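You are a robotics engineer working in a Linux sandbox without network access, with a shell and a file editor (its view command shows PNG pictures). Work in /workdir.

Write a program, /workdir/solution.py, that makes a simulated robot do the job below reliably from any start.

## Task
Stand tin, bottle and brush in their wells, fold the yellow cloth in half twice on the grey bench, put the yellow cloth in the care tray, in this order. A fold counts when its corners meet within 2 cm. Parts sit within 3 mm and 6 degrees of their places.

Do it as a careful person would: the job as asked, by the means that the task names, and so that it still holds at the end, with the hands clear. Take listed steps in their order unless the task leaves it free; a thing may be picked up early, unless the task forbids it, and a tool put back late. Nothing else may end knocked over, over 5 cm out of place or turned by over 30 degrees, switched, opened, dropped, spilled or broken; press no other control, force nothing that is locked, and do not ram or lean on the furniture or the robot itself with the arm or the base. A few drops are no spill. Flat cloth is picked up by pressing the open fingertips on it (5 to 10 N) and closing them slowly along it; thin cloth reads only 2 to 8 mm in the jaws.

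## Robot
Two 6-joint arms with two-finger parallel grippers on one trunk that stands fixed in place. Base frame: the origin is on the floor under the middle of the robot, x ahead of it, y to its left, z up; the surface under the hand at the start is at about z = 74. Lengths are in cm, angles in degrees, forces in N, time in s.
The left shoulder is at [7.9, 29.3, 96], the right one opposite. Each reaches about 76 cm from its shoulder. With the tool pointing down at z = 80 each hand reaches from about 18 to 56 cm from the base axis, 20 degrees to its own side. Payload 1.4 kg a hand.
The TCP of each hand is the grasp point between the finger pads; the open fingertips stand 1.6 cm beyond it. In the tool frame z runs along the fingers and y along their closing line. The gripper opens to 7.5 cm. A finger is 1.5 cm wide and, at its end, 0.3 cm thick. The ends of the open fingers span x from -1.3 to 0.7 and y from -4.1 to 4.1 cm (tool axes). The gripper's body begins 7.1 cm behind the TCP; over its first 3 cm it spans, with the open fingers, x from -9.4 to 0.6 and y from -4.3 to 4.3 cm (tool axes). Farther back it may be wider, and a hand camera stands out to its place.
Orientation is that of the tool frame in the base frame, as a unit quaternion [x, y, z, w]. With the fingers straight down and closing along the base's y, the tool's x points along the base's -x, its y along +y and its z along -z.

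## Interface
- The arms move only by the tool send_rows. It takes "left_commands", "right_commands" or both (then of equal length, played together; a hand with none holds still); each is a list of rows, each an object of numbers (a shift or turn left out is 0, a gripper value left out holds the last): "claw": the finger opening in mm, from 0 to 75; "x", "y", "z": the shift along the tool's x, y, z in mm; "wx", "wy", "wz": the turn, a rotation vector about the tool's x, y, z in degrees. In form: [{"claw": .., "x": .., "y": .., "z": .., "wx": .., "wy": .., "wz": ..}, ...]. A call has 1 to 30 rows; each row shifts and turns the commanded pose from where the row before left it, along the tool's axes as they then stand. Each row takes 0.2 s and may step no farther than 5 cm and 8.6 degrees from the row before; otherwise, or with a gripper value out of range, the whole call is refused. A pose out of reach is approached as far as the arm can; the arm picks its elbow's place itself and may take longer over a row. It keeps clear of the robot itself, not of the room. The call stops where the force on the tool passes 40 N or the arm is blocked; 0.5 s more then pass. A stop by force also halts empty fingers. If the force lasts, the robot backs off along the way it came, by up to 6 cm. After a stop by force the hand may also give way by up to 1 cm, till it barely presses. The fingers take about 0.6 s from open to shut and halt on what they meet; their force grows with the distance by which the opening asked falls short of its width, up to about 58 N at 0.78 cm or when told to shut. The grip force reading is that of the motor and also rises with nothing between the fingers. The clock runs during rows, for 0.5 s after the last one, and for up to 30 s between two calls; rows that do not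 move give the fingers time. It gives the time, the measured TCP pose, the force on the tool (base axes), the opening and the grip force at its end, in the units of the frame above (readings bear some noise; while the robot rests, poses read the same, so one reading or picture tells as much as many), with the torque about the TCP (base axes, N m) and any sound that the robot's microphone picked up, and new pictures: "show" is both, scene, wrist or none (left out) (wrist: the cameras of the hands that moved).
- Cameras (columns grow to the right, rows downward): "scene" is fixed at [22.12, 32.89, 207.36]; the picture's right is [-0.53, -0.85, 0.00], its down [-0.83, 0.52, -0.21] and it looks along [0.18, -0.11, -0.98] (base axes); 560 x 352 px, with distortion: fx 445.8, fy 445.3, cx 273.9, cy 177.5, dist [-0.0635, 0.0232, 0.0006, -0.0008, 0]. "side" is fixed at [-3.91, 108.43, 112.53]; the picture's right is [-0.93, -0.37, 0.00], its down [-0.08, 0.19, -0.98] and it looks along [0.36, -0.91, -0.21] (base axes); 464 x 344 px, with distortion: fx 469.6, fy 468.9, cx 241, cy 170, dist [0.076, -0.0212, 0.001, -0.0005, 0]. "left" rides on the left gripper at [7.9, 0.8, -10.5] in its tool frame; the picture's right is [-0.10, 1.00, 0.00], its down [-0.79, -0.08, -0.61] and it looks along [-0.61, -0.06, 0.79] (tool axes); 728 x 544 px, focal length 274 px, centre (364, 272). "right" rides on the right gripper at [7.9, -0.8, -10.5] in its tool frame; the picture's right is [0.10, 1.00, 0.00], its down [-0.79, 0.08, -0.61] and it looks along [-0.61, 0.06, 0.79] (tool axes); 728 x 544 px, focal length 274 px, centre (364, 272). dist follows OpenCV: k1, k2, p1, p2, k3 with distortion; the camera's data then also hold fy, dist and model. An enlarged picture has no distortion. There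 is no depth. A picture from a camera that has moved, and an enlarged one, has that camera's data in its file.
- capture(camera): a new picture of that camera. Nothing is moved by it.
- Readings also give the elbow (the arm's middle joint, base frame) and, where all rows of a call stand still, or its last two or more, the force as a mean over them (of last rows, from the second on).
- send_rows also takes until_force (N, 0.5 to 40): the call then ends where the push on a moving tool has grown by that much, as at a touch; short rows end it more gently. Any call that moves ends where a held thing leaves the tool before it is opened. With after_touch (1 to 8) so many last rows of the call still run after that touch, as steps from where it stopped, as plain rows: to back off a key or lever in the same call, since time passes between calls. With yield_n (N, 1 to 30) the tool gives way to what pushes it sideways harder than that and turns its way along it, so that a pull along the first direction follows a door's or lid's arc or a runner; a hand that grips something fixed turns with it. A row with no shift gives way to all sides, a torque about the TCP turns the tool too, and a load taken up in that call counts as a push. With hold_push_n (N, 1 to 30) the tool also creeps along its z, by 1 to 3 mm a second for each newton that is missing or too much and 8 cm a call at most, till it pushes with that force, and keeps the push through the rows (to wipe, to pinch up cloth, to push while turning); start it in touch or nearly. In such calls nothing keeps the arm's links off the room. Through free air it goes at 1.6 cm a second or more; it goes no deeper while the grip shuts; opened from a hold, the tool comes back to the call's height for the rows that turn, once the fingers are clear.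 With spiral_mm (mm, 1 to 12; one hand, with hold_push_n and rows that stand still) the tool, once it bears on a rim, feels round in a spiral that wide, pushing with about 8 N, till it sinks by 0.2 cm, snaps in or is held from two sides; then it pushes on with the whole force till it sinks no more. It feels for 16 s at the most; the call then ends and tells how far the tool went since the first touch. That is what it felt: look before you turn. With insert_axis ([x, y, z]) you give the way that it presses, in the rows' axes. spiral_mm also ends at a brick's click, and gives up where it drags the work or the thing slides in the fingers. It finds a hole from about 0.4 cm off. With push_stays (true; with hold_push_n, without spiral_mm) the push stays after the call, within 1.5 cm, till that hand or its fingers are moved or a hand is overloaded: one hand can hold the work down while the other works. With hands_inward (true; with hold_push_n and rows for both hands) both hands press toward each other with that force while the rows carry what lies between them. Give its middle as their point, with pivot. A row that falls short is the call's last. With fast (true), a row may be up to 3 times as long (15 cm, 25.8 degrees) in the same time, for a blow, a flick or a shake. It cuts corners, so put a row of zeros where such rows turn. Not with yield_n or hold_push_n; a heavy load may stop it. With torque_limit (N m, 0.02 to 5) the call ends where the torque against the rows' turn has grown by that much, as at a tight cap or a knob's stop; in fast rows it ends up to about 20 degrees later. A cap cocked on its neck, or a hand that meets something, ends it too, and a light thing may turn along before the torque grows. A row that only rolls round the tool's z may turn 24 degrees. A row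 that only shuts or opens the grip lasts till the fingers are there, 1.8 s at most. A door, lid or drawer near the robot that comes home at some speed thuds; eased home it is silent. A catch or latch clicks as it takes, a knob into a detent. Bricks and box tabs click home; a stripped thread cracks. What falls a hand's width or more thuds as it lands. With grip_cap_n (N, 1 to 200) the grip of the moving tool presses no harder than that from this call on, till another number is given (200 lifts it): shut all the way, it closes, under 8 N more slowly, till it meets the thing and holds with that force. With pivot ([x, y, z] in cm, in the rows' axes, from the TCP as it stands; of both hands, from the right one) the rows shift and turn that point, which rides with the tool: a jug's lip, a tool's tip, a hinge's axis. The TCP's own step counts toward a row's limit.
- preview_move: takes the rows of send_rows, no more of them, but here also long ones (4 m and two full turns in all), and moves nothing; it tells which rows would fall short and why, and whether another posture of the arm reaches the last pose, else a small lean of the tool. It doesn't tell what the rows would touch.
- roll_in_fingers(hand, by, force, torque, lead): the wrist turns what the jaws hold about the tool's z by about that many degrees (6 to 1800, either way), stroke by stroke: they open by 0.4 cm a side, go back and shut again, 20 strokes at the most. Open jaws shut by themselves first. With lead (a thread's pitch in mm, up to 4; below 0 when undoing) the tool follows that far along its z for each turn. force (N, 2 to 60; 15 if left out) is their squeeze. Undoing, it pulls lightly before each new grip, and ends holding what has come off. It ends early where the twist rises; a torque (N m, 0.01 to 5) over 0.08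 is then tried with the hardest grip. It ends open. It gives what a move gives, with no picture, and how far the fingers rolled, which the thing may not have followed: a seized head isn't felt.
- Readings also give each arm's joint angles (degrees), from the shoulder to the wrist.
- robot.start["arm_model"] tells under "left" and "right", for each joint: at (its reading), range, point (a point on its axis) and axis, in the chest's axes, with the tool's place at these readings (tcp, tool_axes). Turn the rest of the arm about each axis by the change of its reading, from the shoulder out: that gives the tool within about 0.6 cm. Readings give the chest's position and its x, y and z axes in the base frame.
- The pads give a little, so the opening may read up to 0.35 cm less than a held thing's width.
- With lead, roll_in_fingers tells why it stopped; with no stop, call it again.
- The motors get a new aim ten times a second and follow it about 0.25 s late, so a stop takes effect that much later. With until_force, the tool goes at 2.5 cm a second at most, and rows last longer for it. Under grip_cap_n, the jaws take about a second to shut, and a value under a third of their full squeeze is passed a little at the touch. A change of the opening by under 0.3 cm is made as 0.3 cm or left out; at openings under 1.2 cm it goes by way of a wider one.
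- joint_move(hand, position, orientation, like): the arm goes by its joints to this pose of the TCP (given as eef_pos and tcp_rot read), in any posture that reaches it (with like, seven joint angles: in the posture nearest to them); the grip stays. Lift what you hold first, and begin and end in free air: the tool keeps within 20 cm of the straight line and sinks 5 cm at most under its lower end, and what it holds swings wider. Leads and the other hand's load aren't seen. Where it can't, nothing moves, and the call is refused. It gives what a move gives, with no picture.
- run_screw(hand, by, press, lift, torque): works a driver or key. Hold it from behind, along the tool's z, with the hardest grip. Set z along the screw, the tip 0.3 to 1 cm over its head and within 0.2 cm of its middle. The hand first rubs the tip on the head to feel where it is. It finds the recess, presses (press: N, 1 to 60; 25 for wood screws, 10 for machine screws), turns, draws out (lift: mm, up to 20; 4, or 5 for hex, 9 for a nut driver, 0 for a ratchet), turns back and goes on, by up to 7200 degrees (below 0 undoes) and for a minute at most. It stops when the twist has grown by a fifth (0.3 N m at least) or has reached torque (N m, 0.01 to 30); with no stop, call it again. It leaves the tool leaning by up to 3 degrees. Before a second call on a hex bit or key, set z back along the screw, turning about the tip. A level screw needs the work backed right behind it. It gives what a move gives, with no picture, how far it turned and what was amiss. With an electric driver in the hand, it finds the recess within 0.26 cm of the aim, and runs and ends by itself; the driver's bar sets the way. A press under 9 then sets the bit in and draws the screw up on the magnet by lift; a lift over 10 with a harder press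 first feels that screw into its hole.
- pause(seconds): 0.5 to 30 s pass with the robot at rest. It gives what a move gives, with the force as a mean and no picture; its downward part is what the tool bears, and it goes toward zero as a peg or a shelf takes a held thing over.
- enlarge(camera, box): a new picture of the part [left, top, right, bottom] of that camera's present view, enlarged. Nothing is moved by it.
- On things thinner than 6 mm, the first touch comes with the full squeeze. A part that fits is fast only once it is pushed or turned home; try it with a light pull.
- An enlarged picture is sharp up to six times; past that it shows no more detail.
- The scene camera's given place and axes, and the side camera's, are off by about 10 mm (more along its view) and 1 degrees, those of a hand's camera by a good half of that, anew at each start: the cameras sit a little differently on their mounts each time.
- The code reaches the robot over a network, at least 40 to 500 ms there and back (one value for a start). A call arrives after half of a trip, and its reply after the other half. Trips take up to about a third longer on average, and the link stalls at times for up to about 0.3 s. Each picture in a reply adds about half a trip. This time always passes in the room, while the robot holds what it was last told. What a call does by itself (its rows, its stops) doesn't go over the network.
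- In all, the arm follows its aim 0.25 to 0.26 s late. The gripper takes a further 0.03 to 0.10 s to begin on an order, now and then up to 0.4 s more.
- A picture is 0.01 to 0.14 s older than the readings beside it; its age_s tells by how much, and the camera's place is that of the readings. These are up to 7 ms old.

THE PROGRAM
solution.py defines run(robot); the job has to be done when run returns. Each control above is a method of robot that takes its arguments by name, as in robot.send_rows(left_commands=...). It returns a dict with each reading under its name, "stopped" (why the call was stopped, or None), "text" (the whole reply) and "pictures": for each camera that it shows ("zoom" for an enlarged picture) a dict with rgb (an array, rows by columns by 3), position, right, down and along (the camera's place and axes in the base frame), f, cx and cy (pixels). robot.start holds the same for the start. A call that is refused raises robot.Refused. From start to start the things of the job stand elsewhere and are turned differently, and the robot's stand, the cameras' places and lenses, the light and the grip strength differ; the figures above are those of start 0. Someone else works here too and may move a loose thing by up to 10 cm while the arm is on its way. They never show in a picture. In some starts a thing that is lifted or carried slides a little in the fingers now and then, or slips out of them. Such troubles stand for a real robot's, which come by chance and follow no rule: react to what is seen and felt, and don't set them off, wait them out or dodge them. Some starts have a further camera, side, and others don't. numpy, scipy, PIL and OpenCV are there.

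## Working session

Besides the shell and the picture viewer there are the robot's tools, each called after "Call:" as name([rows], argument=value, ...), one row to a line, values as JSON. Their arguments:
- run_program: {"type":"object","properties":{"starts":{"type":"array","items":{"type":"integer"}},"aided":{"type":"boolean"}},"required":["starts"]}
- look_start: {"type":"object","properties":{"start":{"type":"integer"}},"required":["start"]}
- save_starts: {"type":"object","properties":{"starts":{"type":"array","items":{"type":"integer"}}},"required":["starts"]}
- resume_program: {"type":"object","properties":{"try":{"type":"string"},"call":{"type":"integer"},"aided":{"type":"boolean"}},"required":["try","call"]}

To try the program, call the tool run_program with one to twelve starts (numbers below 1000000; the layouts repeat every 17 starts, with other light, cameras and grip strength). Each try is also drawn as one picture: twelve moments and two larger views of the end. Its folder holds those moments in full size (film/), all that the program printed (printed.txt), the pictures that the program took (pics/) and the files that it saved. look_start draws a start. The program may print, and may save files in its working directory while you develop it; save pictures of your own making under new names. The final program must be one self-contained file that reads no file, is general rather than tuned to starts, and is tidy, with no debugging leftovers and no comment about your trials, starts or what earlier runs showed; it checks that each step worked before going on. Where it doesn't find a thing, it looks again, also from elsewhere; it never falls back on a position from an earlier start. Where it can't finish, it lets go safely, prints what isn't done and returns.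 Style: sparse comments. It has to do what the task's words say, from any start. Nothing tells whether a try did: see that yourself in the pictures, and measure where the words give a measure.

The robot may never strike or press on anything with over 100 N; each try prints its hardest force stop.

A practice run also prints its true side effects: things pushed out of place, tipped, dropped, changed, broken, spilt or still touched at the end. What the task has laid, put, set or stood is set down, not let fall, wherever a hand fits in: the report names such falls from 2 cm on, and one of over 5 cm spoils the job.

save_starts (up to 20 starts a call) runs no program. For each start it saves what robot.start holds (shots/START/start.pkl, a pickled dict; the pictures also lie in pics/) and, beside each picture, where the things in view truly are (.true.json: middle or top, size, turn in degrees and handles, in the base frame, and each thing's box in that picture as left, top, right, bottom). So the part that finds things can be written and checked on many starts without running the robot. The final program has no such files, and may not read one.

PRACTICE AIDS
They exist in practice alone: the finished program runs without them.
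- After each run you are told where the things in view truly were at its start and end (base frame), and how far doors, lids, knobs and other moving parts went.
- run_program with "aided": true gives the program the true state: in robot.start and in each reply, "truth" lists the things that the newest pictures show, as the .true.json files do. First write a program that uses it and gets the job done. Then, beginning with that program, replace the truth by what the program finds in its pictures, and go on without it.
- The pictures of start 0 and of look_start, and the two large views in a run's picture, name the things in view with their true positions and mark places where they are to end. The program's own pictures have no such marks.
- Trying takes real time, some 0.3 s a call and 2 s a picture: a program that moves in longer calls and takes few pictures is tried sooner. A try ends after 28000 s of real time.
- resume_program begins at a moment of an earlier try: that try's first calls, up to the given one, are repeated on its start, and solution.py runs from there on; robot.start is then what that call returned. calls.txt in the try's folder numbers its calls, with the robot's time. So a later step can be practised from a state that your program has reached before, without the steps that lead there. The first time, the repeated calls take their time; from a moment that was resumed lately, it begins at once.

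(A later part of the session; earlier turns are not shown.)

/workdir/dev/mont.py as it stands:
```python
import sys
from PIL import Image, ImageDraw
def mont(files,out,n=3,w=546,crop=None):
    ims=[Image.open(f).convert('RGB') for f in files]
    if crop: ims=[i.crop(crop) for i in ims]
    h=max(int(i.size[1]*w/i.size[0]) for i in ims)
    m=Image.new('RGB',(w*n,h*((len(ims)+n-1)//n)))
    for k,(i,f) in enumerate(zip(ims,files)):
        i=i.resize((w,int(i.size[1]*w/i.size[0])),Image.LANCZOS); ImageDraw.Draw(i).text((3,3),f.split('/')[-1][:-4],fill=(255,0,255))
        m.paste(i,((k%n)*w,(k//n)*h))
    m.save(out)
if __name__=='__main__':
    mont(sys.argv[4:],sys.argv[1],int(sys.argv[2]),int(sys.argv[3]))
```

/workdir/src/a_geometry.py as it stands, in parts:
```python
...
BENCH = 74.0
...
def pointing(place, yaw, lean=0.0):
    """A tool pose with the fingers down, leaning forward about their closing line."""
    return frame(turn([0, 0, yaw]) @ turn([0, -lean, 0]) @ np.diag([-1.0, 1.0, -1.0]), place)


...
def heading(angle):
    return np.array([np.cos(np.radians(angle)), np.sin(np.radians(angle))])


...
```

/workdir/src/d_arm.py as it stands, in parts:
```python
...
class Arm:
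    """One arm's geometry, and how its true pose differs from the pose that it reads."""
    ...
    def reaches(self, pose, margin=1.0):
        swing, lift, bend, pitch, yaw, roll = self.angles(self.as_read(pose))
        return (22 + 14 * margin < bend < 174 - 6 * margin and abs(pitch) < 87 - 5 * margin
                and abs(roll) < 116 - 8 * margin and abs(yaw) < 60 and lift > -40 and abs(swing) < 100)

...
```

View /workdir/t.png

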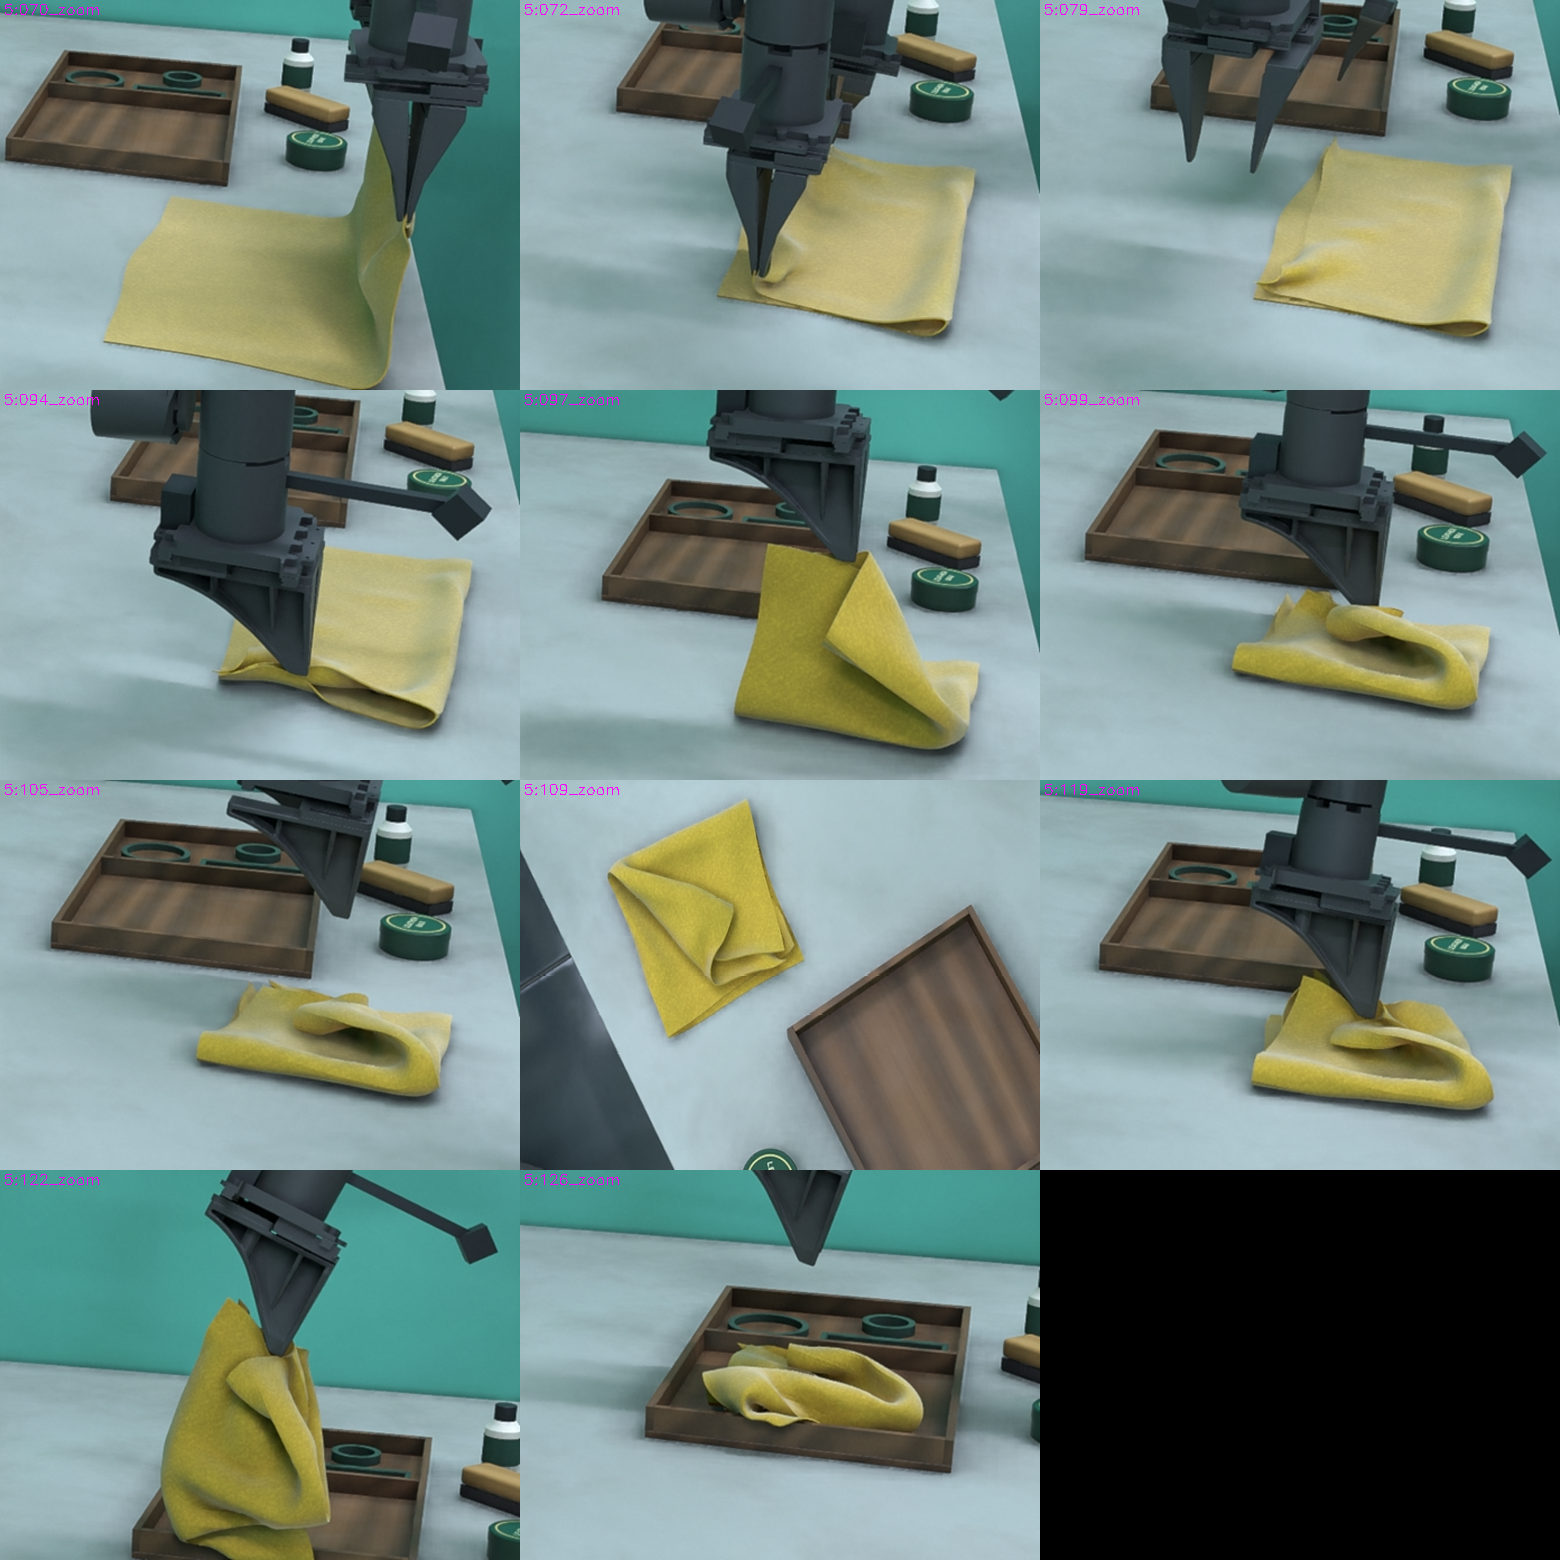

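```bash
cd /workdir; P=runs/011_start5/pics; python dev/mont.py t.png 3 520 $P/060_left.png $P/062_left.png $P/067_left.png $P/068_left.png $P/076_left.png $P/078_left.png $P/068_right.png $P/076_right.png $P/078_right.png $P/090_left.png $P/092_left.png $P/095_left.png
```

```text
(no output)
```

View /workdir/t.png

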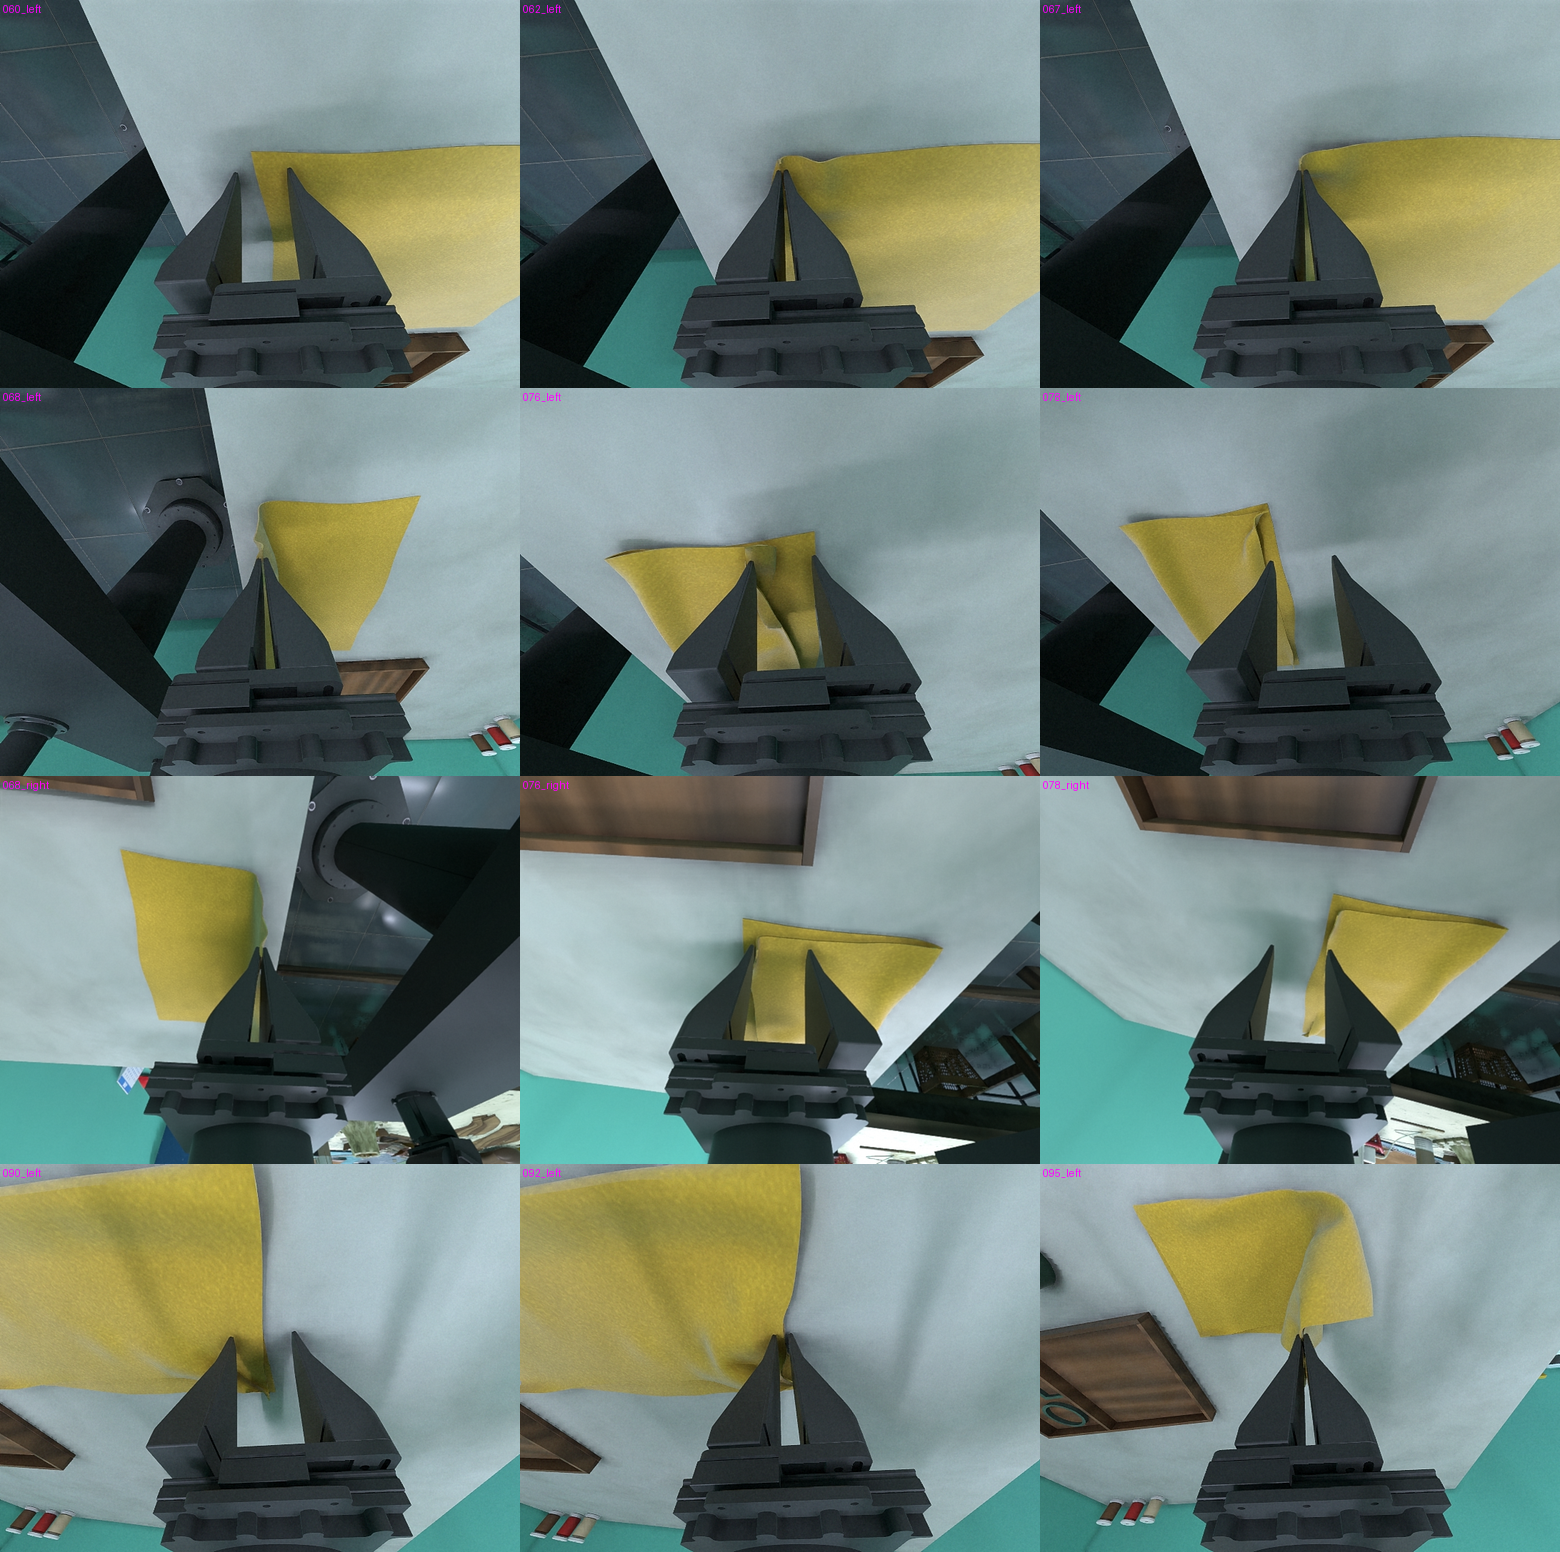

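```bash
cd /workdir; for s in 5 6 9; do echo "== $s"; grep -E "tips down|tips shut" runs/011_start$s/dbg.txt | sed -e 's/  */ /g' | cut -c1-130; done; grep -A12 "tips down left" runs/011_start5/dbg.txt | head -14 | cut -c1-220; tail -12 runs/011_start5/printed.txt | cut -c1-300
```

```text
== 5
tips down left [39.41 27.07 73.97 43.06 27.09 73.99] torque 0.02999579338448704 off -0.04308984098509215
tips shut left [42.24 27.13 73.98 42.72 27.13 73.98] w 0.18 moved 1.202187304747284
tips down right [43.72 0.71 74.16 39.53 0.71 74.03] torque 0.030008405278032623 off 0.037979097141325316
tips shut right [42.74 0.88 74.13 41.98 0.87 74.08] w 0.47 moved 0.7758911512600227
tips down left [50.13 27.5 74.43 50.48 31.71 73.93] torque -0.09492542095278038 off 0.0816641389740331
tips shut left [50.3 27.89 74.2 50.41 28.97 74.09] w 0.79 moved 1.252087514382222
tips down right [46.56 -0.24 74.06 47.02 5.63 74.66] torque -0.0889231528069301 off 0.09600318103032962
tips shut right [47.46 4.4 74.43 47.5 4.98 74.52] w 0.29 moved 2.139338366431244
== 6
tips down left [33.61 32.81 73.83 37.09 33.81 73.97] torque -0.04120599119754111 off -0.355616328410816
tips shut left [35.49 33.52 73.94 35.91 33.64 73.96] w 0.14 moved 0.054429917521662
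tips down right [45.16 8.76 74.69 41.12 7.59 74.52] torque -0.10307138357546362 off -0.11404590188197115
tips shut right [45.5 10.16 74.53 45.05 10.03 74.5 ] w 0.17 moved 2.4668085497817787
tips down left [42.12 32.22 74.04 41.23 37.05 73.85] torque 0.0966468466825208 off 0.04657922772969564
tips shut left [42.15 34.1 74.03 42.06 34.59 74.01] w 0.2 moved 0.4072341750440762
tips down right [46.31 5.83 74.43 45.27 11.59 75.01] torque -0.11534625363305905 off 0.0024162607546232093
tips shut right [47.29 11.78 74.93 47.16 12.47 75.02] w 0.41 moved 3.1124077229706777
== 9
tips down left [34.83 24.17 74.02 38.98 23.48 73.99] torque 0.04114557280000803 off -0.26690173513432525
tips shut left [38.08 23.77 73.99 38.62 23.68 73.99] w 0.25 moved 1.174706546106243
tips down right [33.56 -2.29 74.06 30.63 -1.81 73.91] torque -0.03123932548871052 off -0.13798562463989647
tips shut right [32.46 -1.99 74.47 31.93 -1.91 74.44] w 0.23 moved -0.05648840334185766
tips down left [45.64 28.85 74.22 46.16 33.68 73.91] torque -0.13917258577329542 off -0.0007260406606985643
tips shut left [45.79 30.01 74.11 45.9 30.95 74.08] w 0.65 moved 0.7873144171970424
tips down right [37.73 1.12 73.99 38.25 5.79 74.33] torque -0.22087097767483746 off 0.035677549683142164
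tips shut right [37.91 4.32 74.21 37.98 5.03 74.28] w 0.42 moved 1.2371830615360917
tips down left [39.41 27.07 73.97 43.06 27.09 73.99] torque 0.02999579338448704 off -0.04308984098509215
  #53 send_rows t=57.1 real=5.0 {'left_commands': 6, 'hold_push_n': 6, 'show': 'wrist'} l p=[40.74, 25.1, 75.61] F=[-3.3, -0.3, 7.4] T=[-0.01, 0.0, 0.02] w=0.18 g=12 
tips shut left [42.24 27.13 73.98 42.72 27.13 73.98] w 0.18 moved 1.202187304747284
  #54 send_rows t=58.5 real=3.5 {'right_commands': 4} r p=[39.58, 0.43, 75.99] F=[0.7, 0.5, 2.3] T=[-0.02, 0.03, -0.04] w=3.89 g=0 
  #55 send_rows t=59.9 real=5.0 {'right_commands': 4, 'hold_push_n': 6, 'show': 'wrist'} r p=[39.6, 0.46, 75.87] F=[-1.4, -0.9, 5.9] T=[0.02, -0.03, -0.01] w=3.89 g=0 
tips down right [43.72  0.71 74.16 39.53  0.71 74.03] torque 0.030008405278032623 off 0.037979097141325316
  #56 send_rows t=68.1 real=45.3 {'right_commands': 8, 'hold_push_n': 6, 'show': 'wrist'} r p=[40.29, 0.63, 75.92] F=[-0.5, -1.1, 7.8] T=[0.01, -0.01, -0.01] w=0.47 g=7 
tips shut right [42.74  0.88 74.13 41.98  0.87 74.08] w 0.47 moved 0.7758911512600227
  #57 send_rows t=70.2 real=13.4 {'left_commands': 7, 'right_commands': 7, 'show': 'wrist'} l p=[40.6, 25.29, 77.9] F=[-0.7, -0.4, -1.6] T=[0.0, -0.07, 0.07] w=0.18 g=13 r p=[40.48, 0.49, 77.25] F=[-1.4, 0.5, -1.4] T=[0.
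lifted [0.18, 0.22]
  #58 send_rows t=75.3 real=22.3 {'left_commands': 22, 'right_commands': 22, 'show': 'wrist'} l p=[36.16, 28.41, 87.35] F=[-2.4, -0.2, -0.4] T=[-0.01, -0.04, 0.02] w=0.18 g=12 r p=[35.62, 3.58, 88.54] F=[-2.8, -4.4, -0.3
  #59 enlarge t=75.3 real=2.4 {'camera': 'side', 'box': [298, 154, 455, 270]} 
dragged [38.03 31.79 86.8  37.75  3.19 86.6  53.64 -0.06 74.1  55.93 30.13 74.1 ]
--
```

```bash
cd /workdir; python - <<'E'
import pickle,numpy as np
np.set_printoptions(precision=2,suppress=True)
for s in range(17):
    d=pickle.load(open(f'shots/{s}/start.pkl','rb')); p=d['pictures']['scene']
    print(s,np.array(p['position']),np.array(p['along']),p['rgb'].shape,p['f'],'side' in d['pictures'], d['pictures']['left']['rgb'].shape, d['pictures']['left']['f'])
E
python dev/mont.py t.png 4 390 $(for s in 1 2 3 4 6 7 8 9 10 12 13 16; do echo shots/$s/pics/000_scene.png; done)
```

```text
0 [ 22.12  32.89 207.36] [ 0.18 -0.11 -0.98] (352, 560, 3) 445.8 True (544, 728, 3) 274.0
1 [101.45 -41.83 204.99] [-0.32  0.32 -0.89] (352, 560, 3) 406.7 True (544, 728, 3) 274.0
2 [ 88.26 -32.14 208.73] [-0.25  0.28 -0.93] (352, 560, 3) 417.5 True (544, 728, 3) 274.0
3 [ 74.02   0.25 214.64] [-0.16 -0.01 -0.99] (352, 560, 3) 274.5 True (544, 728, 3) 274.0
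4 [ 99.12 -30.21 208.43] [-0.34  0.26 -0.9 ] (352, 560, 3) 402.6 True (544, 728, 3) 274.0
5 [ 30.08 -39.2  207.21] [ 0.12  0.2  -0.97] (352, 560, 3) 248.8 True (544, 728, 3) 274.0
6 [ 76.18 -20.42 212.6 ] [-0.1   0.18 -0.98] (352, 560, 3) 445.3 True (544, 728, 3) 274.0
7 [ 43.72 -10.32 213.92] [ 0.18 -0.02 -0.98] (352, 560, 3) 273.1 True (544, 728, 3) 274.0
8 [ 71.58 -52.67 207.5 ] [-0.05  0.26 -0.96] (352, 560, 3) 383.8 True (544, 728, 3) 274.0
9 [ 87.28  86.39 154.03] [-0.26 -0.67 -0.69] (352, 560, 3) 298.1 True (544, 728, 3) 274.0
10 [ 81.17 -25.59 211.64] [-0.18  0.23 -0.96] (352, 560, 3) 425.9 True (544, 728, 3) 274.0
11 [ 81.61  29.2  207.78] [-0.18 -0.15 -0.97] (352, 560, 3) 236.4 True (544, 728, 3) 274.0
12 [ 16.94  23.85 205.14] [ 0.21 -0.08 -0.98] (352, 560, 3) 444.9 True (544, 728, 3) 274.0
13 [ 17.6   29.32 206.85] [ 0.16 -0.09 -0.98] (352, 560, 3) 448.4 True (544, 728, 3) 274.0
14 [ 94.32 -38.74 205.22] [-0.29  0.33 -0.9 ] (352, 560, 3) 413.5 True (544, 728, 3) 274.0
15 [ 43.95 -11.   214.67] [ 0.08  0.02 -1.  ] (352, 560, 3) 281.4 True (544, 728, 3) 274.0
16 [ 65.94  -5.6  215.03] [-0.07  0.08 -0.99] (352, 560, 3) 408.6 True (544, 728, 3) 274.0
```

View /workdir/t.png

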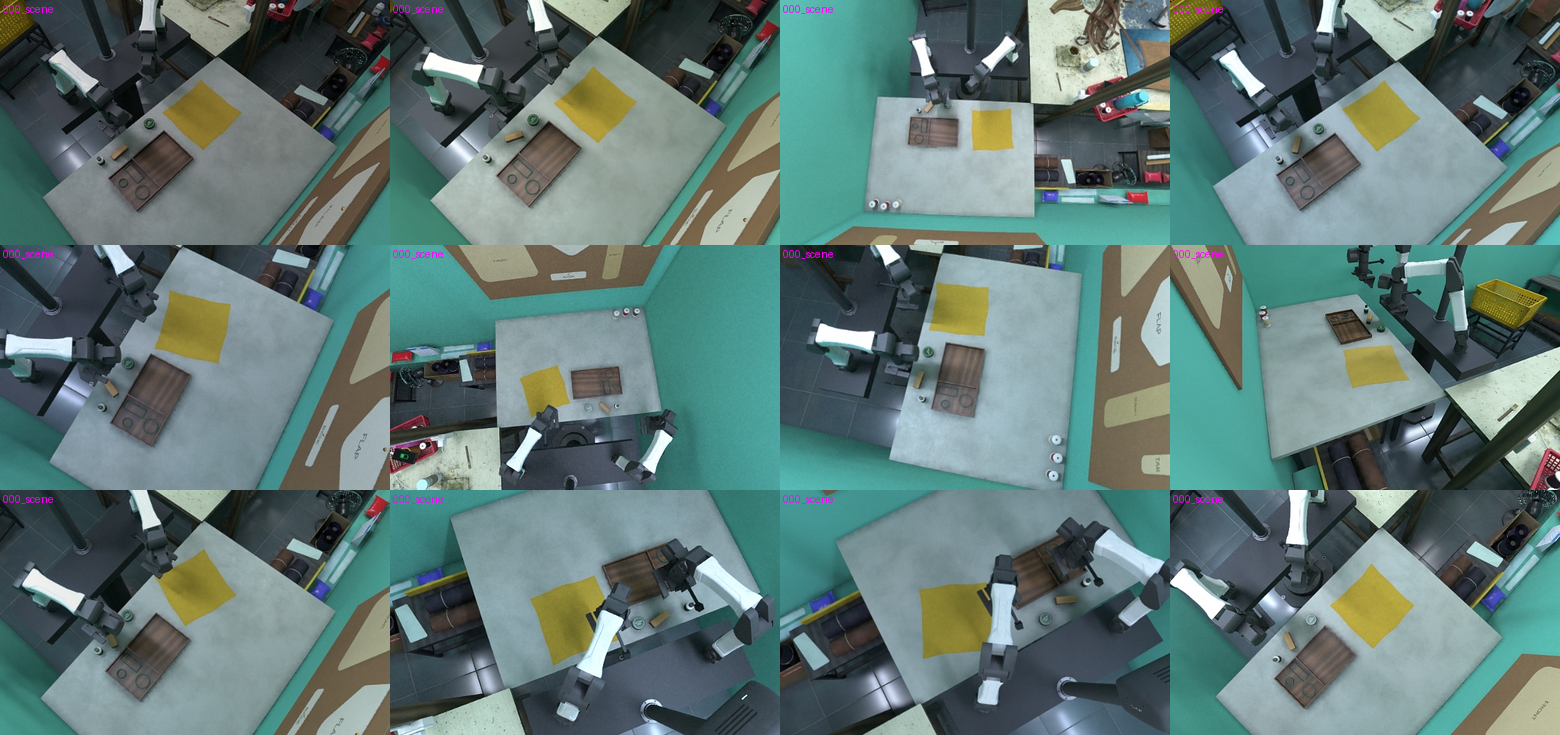

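```bash
cd /workdir; cat > /tmp/q.py <<'E'
import pickle,numpy as np,sys
exec(''.join(open(f).read() for f in sorted(__import__('glob').glob('src/*.py'))))
d=pickle.load(open('shots/0/start.pkl','rb'))
L=Arm('left',d); print(L.foot,L.shoulder_height)
for r in (10,13,16,19,22):
    print(r,[(h,lean,L.reaches(pointing(np.r_[L.foot[:2]+r*heading(50),BENCH+h],50,lean))) for h in (16,22,26) for lean in (0,15,30)])
print(d['arm_model']['left']['range'])
E
python /tmp/q.py; python dev/mont.py t.png 3 520 shots/3/pics/000_side.png shots/7/pics/000_side.png shots/9/pics/000_side.png shots/9/pics/000_scene.png shots/11/pics/000_scene.png shots/15/pics/000_scene.png
```

```text
[ 6.01 29.99 91.92] 96.01
10 [(16, 0, np.True_), (16, 15, np.False_), (16, 30, np.False_), (22, 0, np.True_), (22, 15, np.False_), (22, 30, np.False_), (26, 0, np.False_), (26, 15, np.False_), (26, 30, np.False_)]
13 [(16, 0, np.True_), (16, 15, np.True_), (16, 30, np.False_), (22, 0, np.True_), (22, 15, np.True_), (22, 30, np.False_), (26, 0, np.False_), (26, 15, np.True_), (26, 30, np.False_)]
16 [(16, 0, np.True_), (16, 15, np.True_), (16, 30, np.False_), (22, 0, np.True_), (22, 15, np.True_), (22, 30, np.False_), (26, 0, np.False_), (26, 15, np.True_), (26, 30, np.False_)]
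19 [(16, 0, np.True_), (16, 15, np.True_), (16, 30, np.True_), (22, 0, np.True_), (22, 15, np.True_), (22, 30, np.True_), (26, 0, np.True_), (26, 15, np.True_), (26, 30, np.True_)]
22 [(16, 0, np.True_), (16, 15, np.True_), (16, 30, np.True_), (22, 0, np.True_), (22, 15, np.True_), (22, 30, np.True_), (26, 0, np.True_), (26, 15, np.True_), (26, 30, np.True_)]
[[-148.0, 173.0], [-88.0, 118.0], [0.0, 0.0], [2.0, 175.0], [-88.0, 88.0], [2.0, 178.0], [-118.0, 118.0]]
```

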